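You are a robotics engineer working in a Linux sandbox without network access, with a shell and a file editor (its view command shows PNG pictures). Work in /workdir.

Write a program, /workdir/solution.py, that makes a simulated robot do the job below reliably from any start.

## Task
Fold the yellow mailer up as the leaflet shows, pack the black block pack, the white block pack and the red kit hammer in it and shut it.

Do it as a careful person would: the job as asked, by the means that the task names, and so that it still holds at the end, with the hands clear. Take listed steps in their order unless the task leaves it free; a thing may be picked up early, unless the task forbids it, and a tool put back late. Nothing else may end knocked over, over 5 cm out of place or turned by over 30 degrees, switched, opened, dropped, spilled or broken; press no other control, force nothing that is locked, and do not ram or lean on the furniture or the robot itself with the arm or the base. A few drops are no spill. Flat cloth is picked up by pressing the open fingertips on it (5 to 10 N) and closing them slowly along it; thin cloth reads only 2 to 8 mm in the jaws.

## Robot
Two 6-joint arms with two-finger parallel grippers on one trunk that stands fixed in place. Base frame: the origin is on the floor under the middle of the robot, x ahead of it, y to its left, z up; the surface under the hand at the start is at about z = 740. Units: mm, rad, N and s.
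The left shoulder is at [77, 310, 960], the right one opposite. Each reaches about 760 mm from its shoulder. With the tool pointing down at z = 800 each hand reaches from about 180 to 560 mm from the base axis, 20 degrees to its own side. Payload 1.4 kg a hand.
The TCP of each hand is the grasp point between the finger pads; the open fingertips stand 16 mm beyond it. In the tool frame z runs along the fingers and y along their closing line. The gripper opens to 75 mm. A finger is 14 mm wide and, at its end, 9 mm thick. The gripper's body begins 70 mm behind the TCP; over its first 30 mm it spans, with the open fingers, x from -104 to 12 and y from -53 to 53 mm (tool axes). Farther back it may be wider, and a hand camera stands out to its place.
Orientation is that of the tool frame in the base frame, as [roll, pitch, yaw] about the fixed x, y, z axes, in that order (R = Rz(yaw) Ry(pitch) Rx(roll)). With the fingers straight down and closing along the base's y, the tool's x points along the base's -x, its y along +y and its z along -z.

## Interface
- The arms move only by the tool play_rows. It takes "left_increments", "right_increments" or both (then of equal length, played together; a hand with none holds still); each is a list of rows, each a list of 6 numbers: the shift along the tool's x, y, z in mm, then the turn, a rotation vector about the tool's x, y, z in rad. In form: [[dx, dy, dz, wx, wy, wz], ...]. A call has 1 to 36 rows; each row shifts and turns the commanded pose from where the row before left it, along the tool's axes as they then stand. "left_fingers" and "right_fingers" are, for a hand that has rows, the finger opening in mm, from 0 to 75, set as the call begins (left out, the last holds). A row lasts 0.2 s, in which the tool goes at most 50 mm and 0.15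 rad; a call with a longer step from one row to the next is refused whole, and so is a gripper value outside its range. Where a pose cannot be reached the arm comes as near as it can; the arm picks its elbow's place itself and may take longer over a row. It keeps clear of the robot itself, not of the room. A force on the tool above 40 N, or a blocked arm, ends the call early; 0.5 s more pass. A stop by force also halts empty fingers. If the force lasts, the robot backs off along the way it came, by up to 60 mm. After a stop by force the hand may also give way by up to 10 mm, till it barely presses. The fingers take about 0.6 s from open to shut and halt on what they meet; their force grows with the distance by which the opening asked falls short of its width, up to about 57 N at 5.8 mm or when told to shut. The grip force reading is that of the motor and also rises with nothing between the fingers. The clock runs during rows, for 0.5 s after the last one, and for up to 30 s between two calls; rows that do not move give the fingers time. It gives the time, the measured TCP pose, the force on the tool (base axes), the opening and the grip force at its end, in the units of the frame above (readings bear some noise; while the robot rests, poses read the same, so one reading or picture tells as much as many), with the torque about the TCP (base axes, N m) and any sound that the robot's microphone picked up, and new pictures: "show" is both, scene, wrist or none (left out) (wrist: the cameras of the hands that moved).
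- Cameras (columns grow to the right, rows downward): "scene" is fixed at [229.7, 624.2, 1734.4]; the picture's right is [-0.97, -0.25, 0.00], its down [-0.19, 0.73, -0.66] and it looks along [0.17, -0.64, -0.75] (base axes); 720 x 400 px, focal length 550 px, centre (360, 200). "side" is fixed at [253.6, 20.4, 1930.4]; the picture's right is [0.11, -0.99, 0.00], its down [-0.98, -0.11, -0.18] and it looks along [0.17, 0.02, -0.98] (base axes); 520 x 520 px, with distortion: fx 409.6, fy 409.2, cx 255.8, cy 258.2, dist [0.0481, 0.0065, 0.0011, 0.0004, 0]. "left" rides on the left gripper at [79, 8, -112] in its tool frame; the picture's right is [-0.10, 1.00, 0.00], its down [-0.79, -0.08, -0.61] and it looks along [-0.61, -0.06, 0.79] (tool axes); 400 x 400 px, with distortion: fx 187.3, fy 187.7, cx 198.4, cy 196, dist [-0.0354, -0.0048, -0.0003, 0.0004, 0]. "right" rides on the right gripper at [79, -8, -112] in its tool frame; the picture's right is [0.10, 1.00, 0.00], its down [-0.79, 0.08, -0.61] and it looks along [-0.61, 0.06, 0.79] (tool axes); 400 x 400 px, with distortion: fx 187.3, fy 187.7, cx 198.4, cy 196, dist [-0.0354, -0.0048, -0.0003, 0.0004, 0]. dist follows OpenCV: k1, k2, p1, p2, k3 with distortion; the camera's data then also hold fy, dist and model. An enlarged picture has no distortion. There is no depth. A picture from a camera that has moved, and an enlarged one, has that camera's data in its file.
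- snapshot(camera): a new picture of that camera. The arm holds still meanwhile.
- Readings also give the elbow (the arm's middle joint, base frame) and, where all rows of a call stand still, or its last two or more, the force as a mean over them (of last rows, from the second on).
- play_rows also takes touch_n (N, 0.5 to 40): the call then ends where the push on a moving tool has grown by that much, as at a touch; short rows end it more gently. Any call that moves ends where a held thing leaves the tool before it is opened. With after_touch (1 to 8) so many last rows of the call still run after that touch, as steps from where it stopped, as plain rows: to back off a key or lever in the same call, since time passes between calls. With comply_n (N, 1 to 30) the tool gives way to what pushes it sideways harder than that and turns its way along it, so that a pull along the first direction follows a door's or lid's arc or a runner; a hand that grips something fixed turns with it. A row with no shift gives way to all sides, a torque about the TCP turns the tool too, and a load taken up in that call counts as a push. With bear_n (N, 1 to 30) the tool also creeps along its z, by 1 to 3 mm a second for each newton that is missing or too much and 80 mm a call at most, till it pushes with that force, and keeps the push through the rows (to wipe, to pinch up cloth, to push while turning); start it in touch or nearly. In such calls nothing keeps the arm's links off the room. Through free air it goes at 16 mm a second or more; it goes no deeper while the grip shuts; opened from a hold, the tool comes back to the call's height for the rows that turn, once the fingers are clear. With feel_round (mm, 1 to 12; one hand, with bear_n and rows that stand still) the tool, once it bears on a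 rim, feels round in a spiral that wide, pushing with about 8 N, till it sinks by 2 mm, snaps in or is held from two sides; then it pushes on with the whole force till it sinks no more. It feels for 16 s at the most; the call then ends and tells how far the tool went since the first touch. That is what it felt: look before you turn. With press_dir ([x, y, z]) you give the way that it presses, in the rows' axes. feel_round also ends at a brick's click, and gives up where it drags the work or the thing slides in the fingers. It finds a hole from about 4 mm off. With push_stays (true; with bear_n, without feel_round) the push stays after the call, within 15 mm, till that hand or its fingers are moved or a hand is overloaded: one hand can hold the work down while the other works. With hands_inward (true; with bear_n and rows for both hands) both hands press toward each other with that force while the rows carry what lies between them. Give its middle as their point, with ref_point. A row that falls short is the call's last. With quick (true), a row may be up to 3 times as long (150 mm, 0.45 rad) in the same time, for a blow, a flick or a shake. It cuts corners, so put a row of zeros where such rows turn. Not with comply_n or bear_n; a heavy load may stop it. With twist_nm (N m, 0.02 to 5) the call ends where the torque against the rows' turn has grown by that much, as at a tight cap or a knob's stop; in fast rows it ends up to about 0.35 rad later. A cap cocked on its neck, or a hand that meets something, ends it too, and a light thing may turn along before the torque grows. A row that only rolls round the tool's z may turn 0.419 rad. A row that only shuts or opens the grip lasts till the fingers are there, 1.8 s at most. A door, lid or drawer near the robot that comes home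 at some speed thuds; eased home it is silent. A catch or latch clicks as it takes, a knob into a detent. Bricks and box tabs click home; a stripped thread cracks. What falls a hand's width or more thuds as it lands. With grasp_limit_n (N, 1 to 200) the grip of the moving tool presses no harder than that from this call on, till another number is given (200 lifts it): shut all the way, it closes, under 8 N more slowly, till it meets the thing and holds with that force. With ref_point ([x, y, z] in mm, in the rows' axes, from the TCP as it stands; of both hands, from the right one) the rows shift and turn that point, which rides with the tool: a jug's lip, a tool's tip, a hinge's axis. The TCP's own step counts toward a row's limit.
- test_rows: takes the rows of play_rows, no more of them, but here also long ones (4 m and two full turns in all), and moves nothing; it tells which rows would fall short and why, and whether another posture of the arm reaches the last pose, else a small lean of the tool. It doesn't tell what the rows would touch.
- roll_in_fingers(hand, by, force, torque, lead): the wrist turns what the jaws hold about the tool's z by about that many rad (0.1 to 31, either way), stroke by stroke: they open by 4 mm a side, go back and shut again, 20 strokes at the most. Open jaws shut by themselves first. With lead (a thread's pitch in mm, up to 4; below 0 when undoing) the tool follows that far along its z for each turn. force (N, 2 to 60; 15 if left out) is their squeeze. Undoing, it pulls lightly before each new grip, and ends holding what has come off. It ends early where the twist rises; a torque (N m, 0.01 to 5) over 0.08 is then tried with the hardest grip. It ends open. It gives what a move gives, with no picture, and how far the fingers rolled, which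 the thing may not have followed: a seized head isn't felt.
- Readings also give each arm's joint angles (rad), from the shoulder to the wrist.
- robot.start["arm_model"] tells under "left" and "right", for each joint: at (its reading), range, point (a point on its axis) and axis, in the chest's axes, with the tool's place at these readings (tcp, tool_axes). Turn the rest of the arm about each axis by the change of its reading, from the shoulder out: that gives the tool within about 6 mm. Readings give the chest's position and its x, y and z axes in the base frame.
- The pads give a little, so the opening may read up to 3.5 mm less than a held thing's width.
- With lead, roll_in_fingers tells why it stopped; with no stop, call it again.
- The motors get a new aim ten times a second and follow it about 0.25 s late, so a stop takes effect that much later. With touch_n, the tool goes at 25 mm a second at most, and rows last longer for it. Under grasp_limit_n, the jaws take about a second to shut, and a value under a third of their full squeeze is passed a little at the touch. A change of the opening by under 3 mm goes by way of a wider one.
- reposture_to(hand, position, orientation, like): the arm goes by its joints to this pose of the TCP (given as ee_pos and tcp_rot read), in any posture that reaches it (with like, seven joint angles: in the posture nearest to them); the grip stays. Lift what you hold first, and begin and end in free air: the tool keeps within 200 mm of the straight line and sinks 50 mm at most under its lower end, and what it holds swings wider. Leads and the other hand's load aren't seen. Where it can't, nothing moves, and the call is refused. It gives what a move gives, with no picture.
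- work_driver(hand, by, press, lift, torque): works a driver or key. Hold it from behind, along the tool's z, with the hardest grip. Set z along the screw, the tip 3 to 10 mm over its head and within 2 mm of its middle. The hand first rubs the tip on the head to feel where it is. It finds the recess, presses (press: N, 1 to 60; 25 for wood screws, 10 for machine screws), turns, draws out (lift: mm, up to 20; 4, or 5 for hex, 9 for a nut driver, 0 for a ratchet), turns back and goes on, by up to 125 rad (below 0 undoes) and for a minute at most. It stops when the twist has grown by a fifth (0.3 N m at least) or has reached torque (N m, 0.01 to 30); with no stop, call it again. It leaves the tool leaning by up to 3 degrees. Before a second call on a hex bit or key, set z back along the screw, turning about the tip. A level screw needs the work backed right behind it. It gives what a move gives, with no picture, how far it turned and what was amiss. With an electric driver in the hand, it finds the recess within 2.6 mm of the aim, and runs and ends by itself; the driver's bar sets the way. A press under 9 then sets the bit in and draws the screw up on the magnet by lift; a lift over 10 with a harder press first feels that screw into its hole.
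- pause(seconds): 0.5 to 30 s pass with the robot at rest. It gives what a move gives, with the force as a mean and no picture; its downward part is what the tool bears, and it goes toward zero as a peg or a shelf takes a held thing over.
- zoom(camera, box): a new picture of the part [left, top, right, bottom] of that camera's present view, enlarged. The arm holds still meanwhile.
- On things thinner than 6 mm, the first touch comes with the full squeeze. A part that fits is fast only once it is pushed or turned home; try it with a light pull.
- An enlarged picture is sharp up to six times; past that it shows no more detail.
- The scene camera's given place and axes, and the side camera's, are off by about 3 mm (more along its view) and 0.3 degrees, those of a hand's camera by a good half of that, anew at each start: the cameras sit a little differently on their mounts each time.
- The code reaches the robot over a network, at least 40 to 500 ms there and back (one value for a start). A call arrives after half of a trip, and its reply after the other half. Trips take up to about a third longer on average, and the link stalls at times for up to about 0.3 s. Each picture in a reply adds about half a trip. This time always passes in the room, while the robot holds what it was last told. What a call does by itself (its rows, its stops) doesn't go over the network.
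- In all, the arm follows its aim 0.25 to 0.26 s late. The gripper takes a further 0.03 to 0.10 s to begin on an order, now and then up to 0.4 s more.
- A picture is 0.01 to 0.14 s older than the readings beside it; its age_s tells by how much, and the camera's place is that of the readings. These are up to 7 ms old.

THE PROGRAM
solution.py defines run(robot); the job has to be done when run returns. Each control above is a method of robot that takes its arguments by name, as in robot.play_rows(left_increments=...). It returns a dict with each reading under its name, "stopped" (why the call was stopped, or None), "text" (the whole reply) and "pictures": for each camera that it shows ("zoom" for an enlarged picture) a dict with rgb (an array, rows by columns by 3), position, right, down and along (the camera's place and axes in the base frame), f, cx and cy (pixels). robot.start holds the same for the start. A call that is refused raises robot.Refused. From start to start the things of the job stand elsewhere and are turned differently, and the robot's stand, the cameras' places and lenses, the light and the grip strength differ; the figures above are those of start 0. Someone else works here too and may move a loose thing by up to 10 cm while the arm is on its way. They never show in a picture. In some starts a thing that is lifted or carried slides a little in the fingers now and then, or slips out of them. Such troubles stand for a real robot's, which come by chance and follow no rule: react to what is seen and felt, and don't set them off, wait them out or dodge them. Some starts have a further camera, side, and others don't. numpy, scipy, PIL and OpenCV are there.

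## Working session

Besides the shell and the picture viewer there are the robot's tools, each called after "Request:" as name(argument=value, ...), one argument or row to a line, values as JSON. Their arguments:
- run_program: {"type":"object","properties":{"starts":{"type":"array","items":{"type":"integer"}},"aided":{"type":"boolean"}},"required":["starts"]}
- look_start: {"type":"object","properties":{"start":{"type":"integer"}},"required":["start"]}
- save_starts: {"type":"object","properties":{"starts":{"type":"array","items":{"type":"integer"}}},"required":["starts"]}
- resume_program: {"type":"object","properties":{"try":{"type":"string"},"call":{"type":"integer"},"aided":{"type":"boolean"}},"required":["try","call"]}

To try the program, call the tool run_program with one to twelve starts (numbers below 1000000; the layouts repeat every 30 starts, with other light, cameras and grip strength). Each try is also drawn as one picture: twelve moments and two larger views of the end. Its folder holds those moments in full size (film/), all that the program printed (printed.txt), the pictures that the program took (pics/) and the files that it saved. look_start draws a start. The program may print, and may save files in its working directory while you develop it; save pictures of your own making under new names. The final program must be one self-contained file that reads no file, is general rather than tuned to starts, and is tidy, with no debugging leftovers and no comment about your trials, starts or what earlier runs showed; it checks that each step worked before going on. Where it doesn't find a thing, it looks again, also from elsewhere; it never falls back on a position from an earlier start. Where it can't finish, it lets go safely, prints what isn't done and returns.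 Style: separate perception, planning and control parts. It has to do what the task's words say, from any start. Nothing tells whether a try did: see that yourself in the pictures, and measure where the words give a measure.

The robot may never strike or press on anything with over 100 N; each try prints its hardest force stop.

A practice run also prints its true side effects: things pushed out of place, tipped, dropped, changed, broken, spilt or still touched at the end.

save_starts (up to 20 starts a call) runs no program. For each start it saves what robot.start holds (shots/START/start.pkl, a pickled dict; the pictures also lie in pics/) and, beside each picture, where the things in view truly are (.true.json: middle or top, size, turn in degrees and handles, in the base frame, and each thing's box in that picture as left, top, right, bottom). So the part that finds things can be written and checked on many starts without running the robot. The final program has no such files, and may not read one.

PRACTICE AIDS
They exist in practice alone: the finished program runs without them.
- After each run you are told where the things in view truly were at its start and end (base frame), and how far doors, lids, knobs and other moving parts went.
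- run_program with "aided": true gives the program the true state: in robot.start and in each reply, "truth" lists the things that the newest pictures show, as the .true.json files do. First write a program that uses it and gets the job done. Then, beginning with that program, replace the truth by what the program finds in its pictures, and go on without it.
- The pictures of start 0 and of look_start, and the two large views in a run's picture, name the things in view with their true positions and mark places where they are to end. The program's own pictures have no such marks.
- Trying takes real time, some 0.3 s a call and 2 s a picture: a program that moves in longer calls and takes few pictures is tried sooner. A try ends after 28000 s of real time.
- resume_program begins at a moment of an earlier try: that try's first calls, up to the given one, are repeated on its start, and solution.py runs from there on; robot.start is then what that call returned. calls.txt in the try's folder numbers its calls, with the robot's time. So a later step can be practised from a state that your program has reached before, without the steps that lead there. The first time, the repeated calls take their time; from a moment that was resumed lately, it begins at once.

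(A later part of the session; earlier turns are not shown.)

```bash
cd /workdir; cmp solution.py final_103.py && echo same; wc -l dev/p*.py; cat dev/p8_job.py | tail -230
```

```text
same
   278 dev/p0_geometry.py
    94 dev/p1_card.py
   381 dev/p2_sight.py
   152 dev/p3_things.py
   286 dev/p4_room.py
   590 dev/p5_moves.py
   154 dev/p6_arms.py
   193 dev/p7_bench.py
   477 dev/p8_job.py
    13 dev/p9_run.py
    33 dev/planx.py
  2651 total
            self.perform("left", there)
            self.lift_off("right")
            folded = self.angles
            over, touch, lean, off = self.plan(self.room("right"), lambda *lean: lean_on_wall(folded, leaning(*lean)),
                                               [(-110, 20, roll) for roll in (0, 90, -90, 180)], (16, 8, 20), 6)
            self.perform("right", [over, touch])
            self.play(right=lean, left=further)
            self.play(right=off, left=ease)
            self.expect({"lid": 0})
            self.park("right")
            self.perform("left", [home], approach=False)
            self.release("left")
            self.expect({"back": 89, "lid": 0, "right back ear": -22})
            self.worked.update(("left wing", "right wing"))

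        self.fold("back", 77, swing_over, "left")

    def take_to(self, holder, seed, work, *grip):
        """Have a hand hold the box at a place near the seed that suits the other hand's work; it may take two moves."""
        if self.holder != holder or self.post != seed:
            self.hold(holder, *grip)
            for _ in range(2):
                self.move_box(self.best_place([seed], work(), holder))
                if np.linalg.norm(self.place[:2, 3] - seed[:2]) < 45:
                    break
            self.post = seed
            self.look(OTHER[holder])

    def hold_for(self, side):
        """Have the other hand hold the box while this side is worked on, at a place that suits the next flap to roll."""
        flap = "right" if self.sight.locked else "left"

        def work():
            ready = dict(self.angles, **{f"{flap} {end} ear": 85 for end in ("front", "back")})
            held = hold_front_wall(ready, OTHER[flap], 88)[-1].ways[-1].pose
            return [(flap, ready, roll_wall(ready, flap, 36)),
                    (OTHER[flap], ready, [Step("tip", [Way(held), Way(tipping(flap) @ held)], None, 3, touch=("front",))])]

        self.take_to(OTHER[side], FLAP_PLACES[flap], work, 88 if flap == "left" else 91)

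    def fold_ears(self, side):
        s = SIGN[side]

        def push(name):
            def steps(a, b, c, d, e, f):
                return push_round(self.angles, name, (s * a, b, s * c), (s * d, e, s * f), most)

            self.hold_for(side)
            most = 146 if "back" in name or self.angles[name] > 50 else 138
            self.attempt(side, steps, *EAR_PUSHES[PANELS[name].parent], 6)
            self.expect({name: 84, "back": self.angles["back"] - 6 * ("back" in name)})

        for name in (f"{side} front ear", f"{side} back ear"):
            self.fold(name, 76, partial(push, name), side)

    def fold_flap(self, side):
        """Roll one side's flap over its ears, and press the tabs home."""
        s = SIGN[side]
        flap = [f"{side} {part}" for part in ("outer", "top", "inner")]
        self.arms.heard, may_nudge = "", cycle((False, True))

        def nudge():
            self.hold_for(side)
            self.attempt(side, lambda a, b, c: right_back_wall(self.angles, side, leaning(s * a, b, s * c)),
                         [(90, 43, 70), (98, 80, 80)], (16, 8, 20), 3)
            self.expect({"back": 90})

        def roll():
            curled = self.angles[flap[0]] > 32 and self.angles[flap[1]] + self.angles[flap[2]] > 35
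            self.hold_for(side)
            if not curled:
                self.fold_ears(side)
            self.fold("back", 85, nudge, side)
            self.hold_for(side)
            if curled:
                self.attempt(side, lambda tilt: roll_again(self.angles, side, tilt, -8), [(24,)], (4,), 3)
            else:
                room = self.room(side)
                height = next((z for z in (24, 30) if room.score(roll_wall(self.angles, side, z)[:1]) > 4), 36)
                steps = self.plan(room, partial(roll_wall, self.angles, side, height), [(24,)], (4,), 3)
                self.go(side, self.place @ steps[0].ways[0].pose, 0)
                with self.tilted(tipping(side)):
                    self.perform(side, steps[:2], approach=False)
                self.perform(side, steps[2:], approach=False)
            listen()

        def latch():
            self.hold_for(side)
            if next(may_nudge) and self.angles["back"] < 88:
                return nudge()
            for move in (latch_wall, press_rim):
                if not listen():
                    self.attempt(side, lambda tilt: move(self.angles, side, tilt, -10), [(26,)], (4,), 3)
            listen()

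        def listen():
            if self.arms.heard.count("click") >= 2:
                locked = {f"{side} front ear": 90, f"{side} back ear": 90, **dict(zip(flap, (90, 84, 96)))}
                self.expect(locked)
                self.sight.locked = self.sight.locked | set(locked)
            return flap[0] in self.sight.locked

        def rolled():
            return self.angles[flap[0]] > 75 and sum(self.angles[name] for name in flap) > 240

        self.achieve(listen, lambda: latch() if rolled() else roll(), side)

    def pack(self, name):
        """Pick an item up with the left hand and lay it in the box."""
        item, waiting = ITEMS[name], list(ITEMS)[list(ITEMS).index(name):]

        def slot(flip, item=item):
            return item.slot @ frame(rot_z(180 * flip))

        def laying(pitch, flip, item=item):
            return put_down(item, slot(flip, item) @ grip_on(item, pitch, flip))

        def make_way():
            if self.holder:
                work = [("left", self.angles, laying(30, 0, other)) for other in ITEMS.values()]
                clear = np.clip(min(self.lying[other][1, 3] for other in waiting) - 220, -175, -90)
                self.move_box(self.best_place([(380, clear, -18)], work, self.holder, (12, 4, 4)))
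                self.park(self.holder)
                self.park("right")
                self.look("left")

        def fetch():
            pose = self.spot(name)
            local = inverse(self.place) @ pose
            others = [item_balls(ITEMS[other], self.lying[other]) for other in ITEMS if other != name]
            room = self.room("left").changed(things=np.vstack(others))
            pitch, flip, lean = search(lambda *grip: room.score(pick_up(item, local, *grip) + laying(*grip[:2])),
                                       [(pitch, flip, 0) for pitch in (18, 31) for flip in (0, 1)], (3, 0, 2), 5)[0]
            steps = pick_up(item, local, pitch, flip, lean)
            too_far = min(room.reach(self.place @ step.ways[0].pose) for step in steps) < 4
            hemmed_in = any(what == "a thing" and free < 1 or what == "clutter" and free < -4 for free, what, _ in room.margins(steps))
            if too_far or hemmed_in:
                move = partial(pull_across if too_far else pull_along, item, local, apply(inverse(self.place), (60, 300, TABLE)))
                self.perform("left", self.plan(room, move, [(34, 180), (34, 0)], (4, 15), 5))
                return None
            if min(room.margins(steps + laying(pitch, flip)))[0] < -4:
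                self.hold("right", 91, SLANTS["right"])
                return None
            self.perform("left", steps[:1])
            again, fit = item.find(self.arms.snapshot("left"), BOARD, pose[:2, 3], 40)
            if fit < 0.6 * item.sure or abs((inverse(pose) @ again)[1, 3]) > 7 or abs(sin(heading(again) - heading(pose))) > 0.2:
                return None
            self.perform("left", steps[1:], approach=False)
            return pitch, flip

        def lay(pitch, flip):
            grip = grip_on(item, pitch, flip)
            over = self.place @ laying(pitch, flip)[0].ways[0].pose
            self.go("left", over, cargo=item_balls(item, inverse(grip)))
            self.perform("left", laying(pitch, flip), approach=False)

        def transfer():
            make_way()
            grip = fetch()
            if grip:
                lay(*grip)
                self.lying[name] = self.place @ slot(grip[1])

        def packed():
            if np.linalg.norm((self.lying[name] - self.place)[:2, 3]) > 100:
                return False
            level = TABLE + item.slot[2, 3]
            pose, fit = item.find(self.view_over((*self.place[:2, 3], level)), level, self.place[:2, 3], 80)
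            return fit > 0.7 * item.sure and (abs(apply(inverse(self.place) @ pose, item.outline)[:, :2]) < (68, 102)).all()

        self.achieve(packed, transfer, "left")

    def fold_lid(self):
        def wing_steps(angles, side, lean=70, pitch=0):
            return fold_wing(angles, side, lean, pitch, 65)

        def hold(side):
            self.take_to(OTHER[side], (400, -90, 0), lambda: [(side, self.angles, wing_steps(self.angles, side, 64))],
                         91, SLANTS[OTHER[side]])

        def wing(side):
            hold(side)
            self.attempt(side, partial(wing_steps, self.angles, side), [(70, 0), (59, 2)], (8, 10), 3)

        def tuck():
            hold("left")
            self.attempt("left", lambda side: crease_tuck(self.angles, 70, side, 1), [(-32,)], (6,), 4)

        self.fold("right wing", 88, partial(wing, "right"), "right")
        self.fold("tuck", 60, tuck, "left")
        self.fold("left wing", 88, partial(wing, "left"), "left")

    def shut(self):
        def lead_in():
            if self.angles["lid"] < 15:
                self.fold_lid()
            if self.holder or self.angles["lid"] < 15 and gap(self.place, LID_PLACE) > (12, 0):
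                self.hold(self.holder or "right", 91, SLANTS["right"])
                self.move_box(LID_PLACE)
                self.park(self.holder)
                self.look("left")
            angles = dict(self.angles, back=90.5, lid=self.angles["lid"] + self.angles["back"] - 90.5)
            over, lower, *left = self.plan(self.room("left").changed(arm=NO_BALLS), lambda *lean: push_tuck(angles, lean[:3], lean[3:], 0),
                                           [(104, 43, -110, 160, 30, -80)], (16, 8, 20) * 2, 5)
            right = self.plan(self.room("right").changed(arm=swept("left", self.place, left)),
                              lambda *lean: steady_lid(angles, leaning(*lean), 0), [(-82, 47, -80), (-74, 37, 0)], (16, 8, 20), 6)
            self.perform("left", [over])
            self.steer("left", lambda state: -UP, (-0.5, 3), left=lower)
            self.play(left=left[0])
            if (self.arms.aim("left") - self.arms.tip("left"))[2, 3] > 9:
                raise Trouble("the fingers have slid off the tuck")
            self.perform("right", right[:2])
            extra = 0
            for on_tuck, on_lid in zip(left[1:3], right[2:4]):
                extra = self.steer("right", lambda state: crease_frames(state)["lid"][:3, 2], (-2, 4), extra, left=on_tuck, right=on_lid)
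            self.play(left=left[3], right=right[4])
            self.play(right=right[5])
            self.lift_off("right")
            self.park("right")

        def press():
            self.attempt("left", lambda *lean: press_lid(self.angles, leaning(*lean), 0), [(130, 25, 90), (130, 25, -90)], (16, 8, 20), 6)

        def tuck_is_in():
            return self.angles["lid"] > 58 and self.angles["lid"] + self.angles["tuck"] > 158

        self.achieve(tuck_is_in, lead_in, "left")
        press()
        self.look("left")
        self.fold("lid", 86, lambda: press() if tuck_is_in() else lead_in(), "left")
```

```bash
cd /workdir/dev; cat p5_moves.py
```

```text
# ---------------------------------------------------------------- planning: the moves that fold card

SETTING = 12
ON_CARD = (0.5, 6.5)
BACK_EAR = "left back ear"
LID_REACH, TUCK_REACH, TUCK_ROOT = 42, 40, 25


def pressing(force, point):
    return wrench((0, 0, -force), point)


def jaws(panel, reach, along, lean, side, camera):
    """Fingertips at `reach` from a crease and `along` it, lying in a plane that stands `lean` degrees off `panel`.

    The fingers point at the crease, slanted by `side` toward its +y; `camera` is the sign of the camera's y."""
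    return panel @ frame(rot_y(-lean), (reach, along, 0)) @ frame(rot_z(-side) @ pointing((-1, 0, 0), (0, camera, 0)))


def span(angles, name, along, side, camera, lean, press, grip, hold=0):
    """Lift a flap off the table: one finger slides up to its edge and takes it, while the other pins the card behind the crease.

    The grip is kept just under what would make the pinning finger slip."""
    crease = crease_frames(angles)[name]
    outward, length = crease[:3, 0], PANELS[name].length
    opening = min(75, length + 6)
    start = jaws(crease, length + 1 - opening / 2, along, 88, side, camera)
    toe, heel = apply(crease, (length + 5, along, -CARD / 2)), apply(crease, (length - opening - 4, along, CARD / 2))
    touch = ("table", *PANELS)

    def turned(degrees):
        return hinge(heel, crease[:3, 1], -degrees) @ start

    def sliding(out):
        return Way(shifted(hinge(toe, crease[:3, 1], 1) @ start, out * outward), pressing(4, toe), angles)

    landing, up = sliding(6), dict(angles, **{name: lean})
    swing = [Way(turned(a), pressing(np.interp(a, (12, 32), (press, 14)), heel), dict(angles, **{name: a}))
             for a in np.linspace(4, lean, 12)]
    return [
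        Step("over", [Way(shifted(landing.pose, z * UP), angles=angles) for z in (60, 11)], opening, touch=touch),
        Step("touch", [Way(landing.pose), landing], opening, pace=3, touch=touch),
        Step("slide", [sliding(out) for out in np.linspace(0, -4, 6)], opening, pace=3, touch=touch),
        Step("press", [Way(start, wrench(-press * (UP + 0.2 * outward), start[:3, 3]))], opening, touch=touch),
        Step("close", [Way(start, pressing(press, start[:3, 3]))], 0, 70, grip=grip, touch=touch, rows=7, holds=(25, 80)),
        Step("span", swing, None, 70, touch=touch, hold=hold),
        Step("open", [Way(turned(lean), pressing(2, heel), up), Way(shifted(turned(lean), 5 * (UP - outward)))], 75, touch=touch),
        Step("away", [Way(shifted(turned(0.7 * lean), 60 * UP), angles=dict(angles, **{name: set_angle(lean)}))], 75,
             pace=20, touch=touch),
    ]


def seize(angles, name, to, depth, along, side, camera, grips=(200,), press=0, least=26):
    """Pinch a raised flap with jaws that stand at the angle `to`; as they shut, the flap rises to that angle."""
    crease = crease_frames(dict(angles, **{name: 0}))[name]
    length = PANELS[name].length
    rest = angles[name]
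    touch = ("table", name, PANELS[name].parent)

    def width(angle):
        return depth * np.tan(np.radians(to - angle)) + CARD

    def pose(angle, offset):
        edge = crease @ frame(origin=(length * cos(angle), 0, length * sin(angle)))
        return jaws(edge @ frame(rot_y(-to), rot_y(-to) @ (0, 0, offset - CARD / 2)), -depth, along, 0, side, camera)

    opening = min(75, max(least, width(rest) + 14))
    start = pose(rest, width(rest) / 2)
    load = pressing(press, apply(crease, (0, along, 0))) / (to - rest)
    steps = [Step("over", [Way(backed(start, depth + d), angles=angles) for d in (20, 4)], opening, touch=touch),
             Step("down", [Way(start)], opening, pace=5, touch=touch),
             Step("close", [Way(start)], 0, width(rest), grip=12, touch=touch, rows=5)]
    marks = np.linspace(rest, to, len(grips) + 1)
    for grip, low, high in zip(grips, marks, marks[1:]):
        ways = [Way(pose(a, width(a) / 2), (a - rest) * load, dict(angles, **{name: a})) for a in np.linspace(low, high, 6)]
        steps.append(Step("squeeze", ways, 0, width(high), grip=grip, touch=touch))
    steps[-1].holds = (0.5, 12)
    return steps


def swing(name, course, reach, along, side, camera, loads, touch=()):
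    """Carry a pinched panel through a course of crease angles."""
    ways = [Way(jaws(crease_frames(angles)[name], reach, along, 0, side, camera), load, angles)
            for angles, load in zip(course, loads)]
    return Step("swing", ways, None, 3, touch=(name, *touch), holds=(0.5, 12))


def let_go(way, opening, distance=55, touch=()):
    return [Step("let go", [Way(way.pose, angles=way.angles)], opening, touch=touch, rows=2),
            Step("away", [Way(backed(way.pose, distance))], opening, pace=15, touch=touch)]


def course(angles, names, marks, stride=6):
    """Crease angles from mark to mark, in small strides."""
    marks = np.array(marks, float).reshape(len(marks), -1)
    rows = [marks[0]]
    for a, b in zip(marks, marks[1:]):
        rows += list(np.linspace(a, b, int(np.ceil(abs(b - a).max() / stride)) + 1)[1:])
    return [dict(angles, **dict(zip(names, row))) for row in rows]


def holding(angles, kept, names):
    """The moments that hold these creases at their angles."""
    frames = crease_frames(angles)
    return wrench(moment=sum(-frames[n][:3, 1] * crease_moment(n, angles[n], kept.get(n, 0)) for n in names))


def swing_back_wall(marks, angles, side, kept=0, stride=6):
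    """Carry the back wall by its pinched left ear past marks of the wall's and the ear's angles."""
    def load(state):
        press = np.interp(crease_moment("back", state["back"], kept), (0, 270, 400, 440), (1, 2, 6, 9))
        return holding(state, {"back": kept}, ("back",)) + wrench((-0.2 * press, 0, -press), (66.5, 106, 0))

    states = course(angles, ("back", BACK_EAR), marks, stride)
    return swing(BACK_EAR, states, 45, -52, side, 1, [load(state) for state in states])


def seize_back_wall(angles, side):
    """The steps that pinch the back wall's left ear, and the wall's and the ear's angles then."""
    to = max(angles[BACK_EAR] + 3, np.interp(angles["back"], (0, 30), (52, 35)))
    return seize(angles, BACK_EAR, to, PANELS[BACK_EAR].length - 45, -52, side, 1), (angles["back"], to)


def lift_back_wall(angles, side):
    """Bend the back wall up part of the way, which makes the blank shorter, but so far that the lid cannot tip it over."""
    steps, start = seize_back_wall(angles, side)
    if angles["back"] > 31:
        return steps
    return steps + [swing_back_wall([start, (35, 35), (90, 24)], angles, side),
                    swing_back_wall([(90, 24), (44, 38)], angles, side, kept=43)]


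def raise_back_wall(angles, side):
    """Swing the back wall far over by its left ear, so that it springs back to nearly upright."""
    steps, start = seize_back_wall(angles, side)
    marks = [(30, 35), (60, 15), (90, 0), (115, -15), (135, -32), (148, -45)]
    further = swing_back_wall([(148, -45), (154, -45)], angles, side, stride=2)
    for way in further.ways:
        way.load = pressing(3, (66.5, 106, 0))
    return steps + [swing_back_wall([start] + [mark for mark in marks if mark[0] > start[0] + 12], angles, side), further,
                    Step("ease", further.ways[::-1], None, 3, pace=6, touch=further.touch),
                    swing_back_wall([(142, -40), (120, -22), (92, -8)], angles, side, kept=86, stride=10)]


def lean_on_wall(angles, rotation, along=-45, force=18, reach=56):
    """Press on the back wall while the other hand holds it folded over, and let go of it again."""
    def way(back, push):
        state = dict(angles, back=back, lid=min(0, 1.8 * (150 - back)))
        panel = crease_frames(state)["back"]
        load = wrench(push * np.array([-sin(11), 0, -cos(11)]), apply(panel, (reach, along, 0)))
        return Way(fingertip_on(panel, reach, along, rotation), load, state)

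    start, touch = way(138, 0).pose, ("back", "lid")
    lean = [way(back, push) for back, push in zip(np.linspace(142, 158, 5), np.linspace(8, force, 5))]
    return [Step("over", [Way(backed(start, d), angles=dict(angles, back=140)) for d in (60, 12)], 0, touch=touch),
            Step("touch", [way(140, 5), lean[0]], 0, pace=4, touch=touch),
            Step("lean", lean[1:], 0, pace=4, touch=touch, hold=SETTING),
            Step("off", [way(150, 8), way(142, 2), Way(start), Way(backed(start, 70))], 0, pace=6, touch=touch)]


def raise_front_wall(angles, along, side, camera, to=88, depth=24):
    """Swing the front wall far over, so that it springs back to nearly upright."""
    over = course(angles, ("front",), [to, 152])
    back = course(angles, ("front",), [152, 88], 10)[1:]
    reach = PANELS["front"].length - depth

    def load(state, kept):
        press = np.interp(crease_moment("front", state["front"], kept), (0, 270, 440), (1, 4, 9))
        return holding(state, {"front": kept}, ("front",)) + pressing(press, (-66.5, -along, 0))

    grips = (20, 32, 200) if to - angles["front"] > 50 else (200,)
    there, home = (swing("front", part, reach, along, side, camera, [load(state, kept) for state in part])
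                   for part, kept in ((over, 0), (back, 86)))
    there.hold = SETTING
    return seize(angles, "front", to, depth, along, side, camera, grips) + [there, home]


def stand_up(angles, name, along, side, camera, press, to):
    """Pinch a flap that stands a little off the table and fold it past upright; it ends held at its ease."""
    depth = np.clip(PANELS[name].length * sin(angles[name]) - 7, 17, 21)
    there, back = course(angles, (name,), [to, 102]), course(angles, (name,), [102, 60], 14)[1:]
    down = pressing(press, apply(crease_frames(angles)[name], (0, along, 0)))
    loads = [holding(state, {name: kept}, (name,)) + down for part, kept in ((there, 0), (back, 50)) for state in part]
    return seize(angles, name, to, depth, along, side, camera, (24, 200), press=press) + [
        swing(name, there + back, PANELS[name].length - depth, along, side, camera, loads)]


def span_ear(angles, side=-15):
    return span(dict(angles, **{BACK_EAR: 0}), BACK_EAR, -35, side, 1, 60, 19, 13)


def stand_ear(angles, side=-15):
    return stand_up(angles, BACK_EAR, -28, side, 1, 0.5, 68)


def span_front(angles, along=30, side=9):
    return span(dict(angles, front=0), "front", along, side, -1, 46, 21, 15, SETTING)


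def stand_front(angles, along=30, side=15):
    return stand_up(angles, "front", along, side, 1, 3, 66)


def pinch(angles, name, reach, along, side, camera, opening=36):
    """Take hold of a panel that stands free."""
    pose = jaws(crease_frames(angles)[name], reach, along, 0, side, camera)
    return [Step("over", [Way(backed(pose, 70), angles=angles), Way(backed(pose, 35))], opening),
            Step("down", [Way(pose)], opening, pace=7, touch=(name,)),
            Step("close", [Way(pose)], 0, 3, grip=200, touch=(name,), rows=6, holds=ON_CARD)]


def hold_front_wall(angles, hand, to, side=32):
    """Pinch the front wall near one end and set it upright, so that the hand can hold and carry the box."""
    states, s = course(angles, ("front",), [angles["front"], to + 0.01]), SIGN[hand]
    grip = (47, -58 * s, side * s, -s)
    return pinch(angles, "front", *grip) + [swing("front", states, *grip, [NO_LOAD] * len(states))]


def drag(shift, rotation, force=9):
    """Slide the flat blank over the table under the shut fingertips."""
    start, touch = frame(rotation, (0, 0, 3)), ("table", *PANELS)
    end = shifted(start, shift + min(0.3 * np.linalg.norm(shift), 18) * unit(shift))

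    def way(pose, press, pull=0):
        return Way(pose, wrench(pull * unit(shift) - press * UP, pose[:3, 3]))

    return [Step("over", [Way(shifted(start, z * UP)) for z in (60, 10)], 0, touch=touch),
            Step("press", [Way(start), way(start, force)], 0, pace=3, touch=touch),
            Step("drag", [way(pose, force, 0.4 * force) for pose in (start, end)], 0, pace=8, touch=touch),
            Step("off", [way(end, force / 2), Way(end), Way(shifted(end, 50 * UP))], 0, touch=touch)]


def fingertip_on(panel, reach, along, rotation, middle=0, half=8):
    """The pose in which a fingertip, turned so, touches a panel's underside at this point.

    The tip lies within `half` of `middle` on the closing line: by default it is that of the shut fingers."""
    normal = panel[:3, 2]
    support = abs(normal @ rotation) @ (7, half, 0)
    return frame(rotation, apply(panel, (reach, along, -CARD / 2)) - support * normal - middle * rotation[:, 1])


def leaning(toward, tilt, roll):
    """A hand that leans by `tilt` toward a heading; with no roll its camera is on the upper side."""
    return rot_z(toward) @ rot_y(tilt) @ DOWN @ rot_z(roll)


def push_way(state, name, reach, along, rotation, moments=None, middle=0, half=8):
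    """A fingertip on a panel's underside that puts these moments on creases, as far as its friction lets it."""
    frames = crease_frames(state)
    panel = frames[name]
    pose = fingertip_on(panel, reach, along, rotation, middle, half)
    if not moments:
        return Way(pose, angles=state)
    point = apply(panel, (reach, along, 0))
    normal, slide = moments[name] / reach * panel[:3, 2], np.zeros(3)
    for other, moment in moments.items():
        if other != name:
            lever = np.cross(point - frames[other][:3, 3], frames[other][:3, 1])
            flat = lever - lever @ panel[:3, 2] * panel[:3, 2]
            slide += flat * (moment - lever @ normal) / (flat @ flat + 100)
    slide *= min(1, 0.65 * np.linalg.norm(normal) / (np.linalg.norm(slide) + 1e-9))
    return Way(pose, wrench(normal + slide, point), state)


def between(first, last, share):
    return leaning(*(first + np.subtract(last, first) * np.clip(share, 0, 1)))


def push_round(angles, name, first, last, most, reach=48, along=24):
    """Push an ear round with the shut fingers, and ease off as it springs back."""
    kept, rest = set_angle(most, held=True), angles[name]
    along = np.copysign(along, PANELS[name].corners[:, 1].mean())

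    def way(angle, kept=None):
        moments = None if kept is None else {name: crease_moment(name, angle, kept)}
        if moments:
            moments[PANELS[name].parent] = 25
        return push_way(dict(angles, **{name: angle}), name, reach, along, between(first, last, angle / most), moments)

    start, end = shifted(way(rest).pose, -23 * crease_frames(angles)[name][:3, 2]), way(kept - 17).pose
    there = Step("push", [way(a, rest) for a in np.linspace(rest, most, 18)], 0, touch=(name,), hold=SETTING)
    beside = shifted(start, 26 * crease_frames(angles)[name][:3, 0])
    return [Step("over", [Way(backed(beside, 60), angles=angles), Way(backed(beside, 30)), Way(beside), Way(start)], 0), there,
            Step("back", [way(a, kept) for a in np.linspace(most, kept, 6)], 0, touch=(name,)),
            Step("away", [Way(end), Way(backed(end, 70))], 0, pace=15, touch=(name,))]


def crease_tuck(angles, along, side, camera, most=122, lid=-32, depth=38):
< truncated lines 291-348 >
... back ear")

    def way(outer, top, inner, lean, opening, pushing=1.0):
        state = dict(angles, **dict(zip(names, (outer, top, inner))))
        frames = crease_frames(state)
        panel = frames[names[2]]
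        rotation = rot_x(-s * lean) @ rot_y(-np.interp(outer, (15, 70), (0, tilt))) @ DOWN
        reach = np.interp(outer + top + inner, (30, 70, 200, 270), (55, 52, 52, 45))
        point = apply(panel, (reach, -s * along, 0))
        arms = [np.cross(point - frames[n][:3, 3], (s, 0, 0))[1:] for n in names[::2]]
        moments = -np.interp(outer, (0, 80, 90), (50, 170, 290)), -np.interp(top, (0, 14), (0, 140))
        force = np.r_[0, np.linalg.lstsq(np.array(arms), moments, rcond=0.2)[0]]
        pose = fingertip_on(panel, reach, -s * along, rotation, -s * (opening / 2 + 4), 4)
        return Way(pose, wrench(pushing * force, point), state)

    def stretch(name, first, last, count, **options):
        return Step(name, [way(*row) for row in np.linspace(first, last, count + 1)[1:]], last[4], touch=touch, slack=20, **options)

    marks = [(20, 5, 4, low, 0, 1), (54, 7, 7, 23, 0, 1), (71, 7, 7, 23, 75, 1), (90, 12, 12, 23, 75, 1),
             (90, 45, 14, 23, 75, 1), (90, 78, 14, 23, 75, 1), (90, 86, 44, 10, 75, 1),
             (90, 88, 60, 4, 50, 0.6), (90, 90, 74, 0, 27, 0.3), (90, 90, 90, 0, 8, 0)]
    under = way(*marks[0]).pose
    under = shifted(under, (0, 0, height - under[2, 3]))
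    squeeze = stretch("squeeze", marks[-2], marks[-1], 3, grip=200, rows=9)
    squeeze.fingers = 0
    return [Step("over", [Way(shifted(under, (0, s * 48, z)), angles=angles) for z in (76 - height, 0)], 0),
            Step("under", [Way(under)], 0, touch=touch),
            *(stretch("roll", a, b, 1 + (a[4] == b[4]) * int(sum(b[:3]) - sum(a[:3])) // 7) for a, b in zip(marks, marks[1:-1])),
            squeeze, *seat_tabs(squeeze.ways[-1].pose, touch)]


def roll_again(angles, side, tilt, along):
    """Raise the wall of a flap that is curled already with the outer finger, and bring the rest down with the inner one."""
    s = SIDES[side]
    names = [f"{side} {part}" for part in ("outer", "top", "inner")]
    rest, curl = angles[names[0]], np.array([angles[name] for name in names[1:]])

    def way(outer, share, reach, lean, opening, push, press):
        state = dict(angles, **dict(zip(names, (outer, *(curl + share * ((90, 75) - curl))))))
        wall = crease_frames(state)[names[0]]
        rotation = rot_x(-s * (lean + 90 - outer)) @ rot_y(-tilt) @ DOWN
        pose = fingertip_on(wall, reach, -s * along, rotation, s * (opening / 2 + 4), 4)
        return Way(pose, wrench(push * wall[:3, 2] - press * UP, pose[:3, 3]), state)

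    marks = [(rest - 9, 0, 58, 26, 62, 0, 0), (rest, 0, 58, 26, 62, 1, 0), (90, 0, 56, 26, 62, 4, 0),
             (90, 0.45, 34, 15, 58, 4, 3), (90, 0.8, 24, 4, 46, 3, 3), (90, 1, 26, 0, 27, 1.5, 1)]
    latch = latch_wall(angles, side, tilt, along)[2:]
    start = way(*marks[0]).pose
    return [Step("over", [Way(backed(start, d), angles=angles) for d in (60, 25, 0)], 62, touch=latch[0].touch),
            *(Step("roll", [way(*row) for row in np.linspace(a, b, 6)[1:]], b[4], pace=7, touch=latch[0].touch, slack=20)
              for a, b in zip(marks, marks[1:])), *latch]


def seat_tabs(pose, touch):
    """Hold a double wall lightly and let the fingers slide down it, so that they take its tabs into their slots."""
    high, low, load = shifted(pose, 5 * UP), shifted(pose, -8 * UP), wrench((3, 0, -21), pose[:3, 3])
    return [Step("again", [Way(pose), Way(high)], 13, touch=touch, rows=3),
            Step("grip", [Way(high)], 0, 8, grip=12, touch=touch, rows=6, holds=(6, 14)),
            Step("seat", [Way(high, load / 2), Way(low, load)], None, 8, pace=4, touch=touch),
            Step("ease", [Way(low)], None, 8, touch=touch),
            Step("let go", [Way(pose)], 36, touch=touch, rows=2),
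            Step("away", [Way(backed(pose, d)) for d in (40, 80)], 36, pace=15, touch=touch)]


def latch_wall(angles, side, tilt, along):
    """Straddle a rolled wall whose tabs have not gone home, squeeze it and seat them."""
    pose = frame(rot_y(-tilt) @ DOWN, (along, SIDES[side] * 105, 27))
    touch = [f"{side} {part}" for part in ("outer", "top", "inner", "front ear", "back ear")]
    return [Step("over", [Way(backed(pose, d), angles=angles) for d in (85, 60)], 50, touch=touch),
            Step("down", [Way(pose)], 50, pace=7, touch=touch, slack=20),
            Step("squeeze", [Way(pose)], 0, 8, grip=200, touch=touch, rows=7), *seat_tabs(pose, touch)]


def press_on(angles, point, rotation, opening, force, touch=("table", *PANELS)):
    """Set the fingertips down on a point and press."""
    pose = frame(rotation, np.add(point, (0, 0, abs(rotation[2]) @ (7, opening / 2 + 8, 0))))
    return [Step("over", [Way(shifted(pose, z * UP), angles=angles) for z in (60, 12)], opening, touch=touch),
            Step("press", [Way(pose), Way(pose, pressing(force, point))], opening, pace=3, touch=touch)]


def closing_forces(state, rest):
    """The forces on the tuck and on the lid that bend both from their rest to these angles and leave the box where it is."""
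    frames = crease_frames(state)
    push = (crease_moment("tuck", state["tuck"], rest["tuck"]) + 40) / TUCK_REACH
    spring = min(125 + 2.6 * state["lid"], 110 + 5.4 * (state["lid"] - rest["lid"]))
    missing = spring - push * (TUCK_REACH + PANELS["lid"].length * cos(state["tuck"]))
    on_tuck, on_lid = push * frames["tuck"][:3, 2], max(3, missing / LID_REACH) * frames["lid"][:3, 2]
    drag = np.clip((on_tuck + on_lid)[0], 0, 0.3 * np.linalg.norm(on_lid))
    return on_tuck, on_lid + drag * frames["lid"][:3, 0]


def tuck_course(angles, most=119):
    """The lid's and the tuck's angles while the lid is lowered, while the tuck is folded under, and while it goes in."""
    names, lid, tuck = ("lid", "tuck"), angles["lid"], angles["tuck"]
    low = max(42, lid + 3)
    ready, under = (low, min(tuck + 17, 100)), (max(50, low), most)
    return (course(angles, names, [(lid, tuck), (0.8 * lid + 0.2 * low, tuck + 7), (low, min(tuck + 12, 100))], 5),
            course(angles, names, [ready, under], 4), course(angles, names, [under, (68, most)], 3)[1:])


def push_tuck(angles, first, last, along):
    """Bring the lid down by its tuck, fold the tuck under with the shut fingers and lead it in behind the front wall.

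    The lid is brought down by the root of the tuck, where the fingers have the least cause to slide."""
    def way(state, force=(0, 0, 0), reach=TUCK_REACH):
        rotation = between(first, last, (state["tuck"] + state["lid"] - 50) / 120)
        pose = fingertip_on(crease_frames(state)["tuck"], reach, along, rotation)
        return Way(pose, wrench(force, pose[:3, 3]), state)

    def lowering(state):
        force = np.interp(state["lid"] - angles["lid"], (0, 10, 20, 32), (0, 1.6, 2.3, 3.2))
        return -force * rot_y(min(0, 114 - state["lid"] - state["tuck"])) @ UP

    lower, fold, enter = tuck_course(angles)
    start = shifted(way(angles, reach=TUCK_ROOT).pose, -14 * crease_frames(angles)["tuck"][:3, 2])
    end = way(dict(enter[-1], tuck=100)).pose
    return [Step("over", [Way(shifted(start, 35 * UP), angles=angles), Way(start)], 0),
            Step("lower", [way(state, lowering(state), TUCK_ROOT) for state in lower], 0, touch=("tuck",)),
            Step("outward", [way(fold[0], lowering(fold[0]), TUCK_REACH + 3)], 0, pace=4, touch=("tuck",)),
            Step("fold", [way(state, closing_forces(state, angles)[0]) for state in fold], 0, touch=("tuck",)),
            Step("enter", [way(state, closing_forces(state, angles)[0]) for state in enter], 0, touch=("tuck", "front")),
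            Step("away", [Way(backed(shifted(end, (-x, 0, 4)), d), angles=dict(enter[-1], tuck=103))
                          for x, d in ((0, 0), (10, 15), (10, 60))], 0, touch=("tuck",))]


def steady_lid(angles, rotation, along):
    """Hold the box by its lid, and lower the lid, while the other hand works on the tuck."""
    def way(state, force=None):
        pose = fingertip_on(crease_frames(state)["lid"], LID_REACH, along, rotation)
        return Way(pose, wrench(closing_forces(state, angles)[1] if force is None else force, pose[:3, 3]), state)

    _, fold, enter = tuck_course(angles)
    start = way(fold[0], (0, 0, 0))
    normal = crease_frames(fold[0])["lid"][:3, 2]
    return [Step("over", [Way(shifted(start.pose, -d * normal), angles=fold[0]) for d in (50, 10)], 0, touch=("lid",)),
            Step("press", [start, way(fold[0], (-0.7, 0, -2.5))], 0, pace=3, touch=("lid",)),
            Step("fold", [way(state) for state in fold], 0, touch=("lid",)),
            Step("enter", [way(state) for state in enter], 0, touch=("lid",)),
            Step("stay", [way(enter[-1], (-1.5, 0, -9))] * 3, 0, touch=("lid",)),
            Step("sink", [way(dict(angles, lid=84, tuck=95), (-1, 0, -10.5))], 0, pace=4, touch=("lid",))]


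def press_lid(angles, rotation, along, reach=112, force=8):
    """Press the lid shut and keep it down until its crease has set."""
    def way(lid, push):
        state = dict(angles, lid=lid, tuck=np.interp(lid, (62, 90), (106, 90)))
        panel = crease_frames(state)["lid"]
        return Way(fingertip_on(panel, reach, along, rotation), pressing(push, apply(panel, (reach, along, 0))), state)

    start, end = way(angles["lid"] - 8, 0).pose, way(90, 0).pose
    down = Step("shut", [way(lid, 4) for lid in np.linspace(angles["lid"], 90, 8)] + [way(90, force)], 0, pace=6, touch=("lid", "tuck"))
    down.hold = SETTING
    return [Step("over", [Way(shifted(start, 40 * UP), angles=angles), Way(start)], 0), down,
            Step("away", [Way(end), Way(shifted(end, 70 * UP))], 0, pace=6, touch=("lid", "tuck"))]


def right_back_wall(angles, side, rotation, along=60):
    """Nudge the back wall upright by a wing of the lid, so that its ears no longer prop up the side wall's rim."""
    name = f"{side} wing"
    reach = np.interp(angles[name], (-20, -5), (50, 34))

    def way(back, bend):
        state = dict(angles, back=back, lid=angles.get("lid", 0) + bend, **{name: angles.get(name, 0) + bend})
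        return push_way(state, name, reach, -SIDES[side] * along, rotation, {name: 3 * max(bend, 0)})

    sagged = min(angles["back"], 82)
    wing = crease_frames(dict(angles, back=sagged))[name]
    start = shifted(way(sagged, 0).pose, -19 * wing[:3, 2])
    beside = shifted(start, 40 * wing[:3, 0])
    return [Step("over", [Way(backed(beside, 30), angles=dict(angles, back=sagged)), Way(beside), Way(start)], 0),
            Step("nudge", [way(sagged, 0), way(88, 4), way(88, 14), way(88, 0)], 0, pace=6, touch=(name,)),
            Step("away", [Way(way(78, -4).pose), Way(beside), Way(backed(beside, 30))], 0, pace=15, touch=(name,))]


def press_rim(angles, side, tilt, along, force=20):
    """Press a double wall down by its rim, so that its tabs click home."""
    point = (along, SIDES[side] * 101, 75)
    touch = [f"{side} {part}" for part in ("outer", "top", "inner", "front ear", "back ear")]
    steps = press_on(angles, point, rot_y(-tilt) @ DOWN, 0, force, touch)
    steps[0].ways[0].pose = backed(steps[0].ways[1].pose, 25)
    on = steps[1].ways[0].pose
    return steps + [Step("off", [Way(on), Way(backed(on, 35))], 0, pace=6, touch=touch)]


# ---------------------------------------------------------------- planning: the moves that pack

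def grip_on(item, pitch, flip, lean=0):
    """The fingertips' pose in an item's frame when they hold it low down, leaning by `pitch` along it."""
    rotation = rot_x(lean) @ rot_z(180 * flip) @ rot_y(-pitch) @ DOWN
    lowest = abs(rotation[2]) @ (7, item.width / 2 + 8, 0)
    return frame(rotation, (item.grip_at + 6 * rotation[0, 2], 0, lowest + 1))


def item_balls(item, pose):
    """Spheres along an item's outline."""
    return moved_balls(pose, np.c_[item.outline + (0, 0, 11), np.full(len(item.outline), 2)])


def pick_up(item, pose, pitch, flip, lean):
    """Lift an item; the fingertips are set down lightly on what it lies on."""
    grip, opening = pose @ grip_on(item, pitch, flip, lean), min(75, item.width + 24)
    touch, holds = ("table", "floor", "clutter"), (item.width - 6, item.width + 5)
    low = Way(grip, pressing(2, grip[:3, 3]))
    return [Step("over", [Way(shifted(grip, 60 * UP))], opening, touch=touch),
            Step("down", [Way(shifted(grip, 25 * UP)), Way(grip), low], opening, pace=6, touch=touch, slack=13),
            Step("close", [low], 0, item.width, grip=35, touch=touch, rows=7, holds=holds),
            Step("lift", [Way(shifted(grip, z * UP)) for z in (0, 15, 60)], None, item.width, touch=touch, holds=holds)]


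def put_down(item, grip):
    """Lower an item into the box until the fingertips are at `grip`, and let it go."""
    opening, touch, holds = max(26, item.width + 8), ("table", "floor"), (item.width - 6, item.width + 5)
    high = shifted(grip, (102 - grip[2, 3]) * UP)
    return [Step("over", [Way(high)], None, item.width, touch=touch, holds=holds),
            Step("down", [Way(blend(grip, high, share)) for share in (0.7, 0.4, 0.15)] + [Way(grip, pressing(1, grip[:3, 3]))],
                 None, item.width, pace=7, touch=touch, slack=25),
            Step("open", [Way(grip)], opening, touch=touch, rows=3),
            Step("away", [Way(blend(grip, high, share)) for share in (0.3, 1)], opening, touch=touch)]


def pull(side, distance, opening, toward, tilt, roll):
    """Hook the fingers behind an item and pull it; `side` is a frame at the foot of its side, and its x points the way."""
    start = side @ frame(leaning(toward, tilt, roll), (-15 - 14 * np.tan(np.radians(tilt)) * max(cos(toward), 0), 0, 4 + 7 * sin(tilt)))
    end, touch = shifted(start, (distance + 8) * side[:3, 0]), ("table", "clutter")
    clear = shifted(end, -10 * side[:3, 0])
    return [Step("over", [Way(shifted(start, 50 * UP))], opening, touch=touch),
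            Step("down", [Way(start)], opening, pace=6, touch=touch),
            Step("pull", [Way(blend(start, end, share)) for share in (0.3, 0.6, 1)], opening, pace=6, touch=touch),
            Step("away", [Way(clear), Way(shifted(clear, 50 * UP))], opening, touch=touch)]


def pull_across(item, pose, goal, tilt, roll):
    """Pull an item that lies too far off across its length, toward a point."""
    way_round = np.sign(pose[:3, 1] @ (goal - pose[:3, 3]))
    return pull(pose @ frame(rot_z(90 * way_round), (item.grip_at, -way_round * item.width / 2, 0)), 40, 40, 0, tilt, roll)


def pull_along(item, pose, goal, tilt, roll):
    """Pull an item out from beside its neighbour along its length, toward a point."""
    way_round = np.sign(pose[:3, 0] @ (goal - pose[:3, 3]))
    side = pose @ frame(rot_z(90 - 90 * way_round), (-way_round * item.outline[:, 0].max(), 0, 0))
    x, y, _ = apply(inverse(side), goal)
    return pull(side, 60, 0, np.degrees(np.arctan2(y, x)), tilt, roll)
```

```bash
cd /workdir; ls -dt */ | head -20; nproc; ls -lt --time-style=full-iso | head -30
```

```text
dev/
runs/
dev_103/
shots/
dev_102/
dev_101/
__pycache__/
dev_100/
dev_094/
dev_091/
pics/
start0/
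2
total 464
drwxr-xr-x   4 agent agent   4096 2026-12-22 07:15:20.557966895 +0000 dev
drwxr-xr-x 222 agent agent  12288 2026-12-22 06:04:38.240219781 +0000 runs
drwxr-xr-x   4 agent agent   4096 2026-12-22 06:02:05.914709376 +0000 dev_103
-rw-r--r--   1 agent agent 133907 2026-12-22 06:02:05.909354965 +0000 final_103.py
-rw-r--r--   1 agent agent 133907 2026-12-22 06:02:05.905675244 +0000 solution.py
drwxr-xr-x  46 agent agent   4096 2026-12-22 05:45:08.556179469 +0000 shots
drwxr-xr-x   2 agent agent   4096 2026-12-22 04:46:56.757598304 +0000 dev_102
-rw-r--r--   1 agent agent 132024 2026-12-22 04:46:56.745908048 +0000 final_102.py
drwxr-xr-x   4 agent agent   4096 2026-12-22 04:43:21.256433814 +0000 dev_101
drwxr-xr-x   2 agent agent   4096 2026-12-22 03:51:31.909119614 +0000 __pycache__
drwxr-xr-x   4 agent agent   4096 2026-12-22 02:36:11.451285826 +0000 dev_100
drwxr-xr-x   4 agent agent   4096 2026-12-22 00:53:20.152049368 +0000 dev_094
drwxr-xr-x   4 agent agent   4096 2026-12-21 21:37:10.443203897 +0000 dev_091
drwxr-xr-x   2 agent agent   4096 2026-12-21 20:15:53.682535069 +0000 pics
drwxr-xr-x   3 agent agent   4096 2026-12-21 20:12:34.657446208 +0000 start0
```

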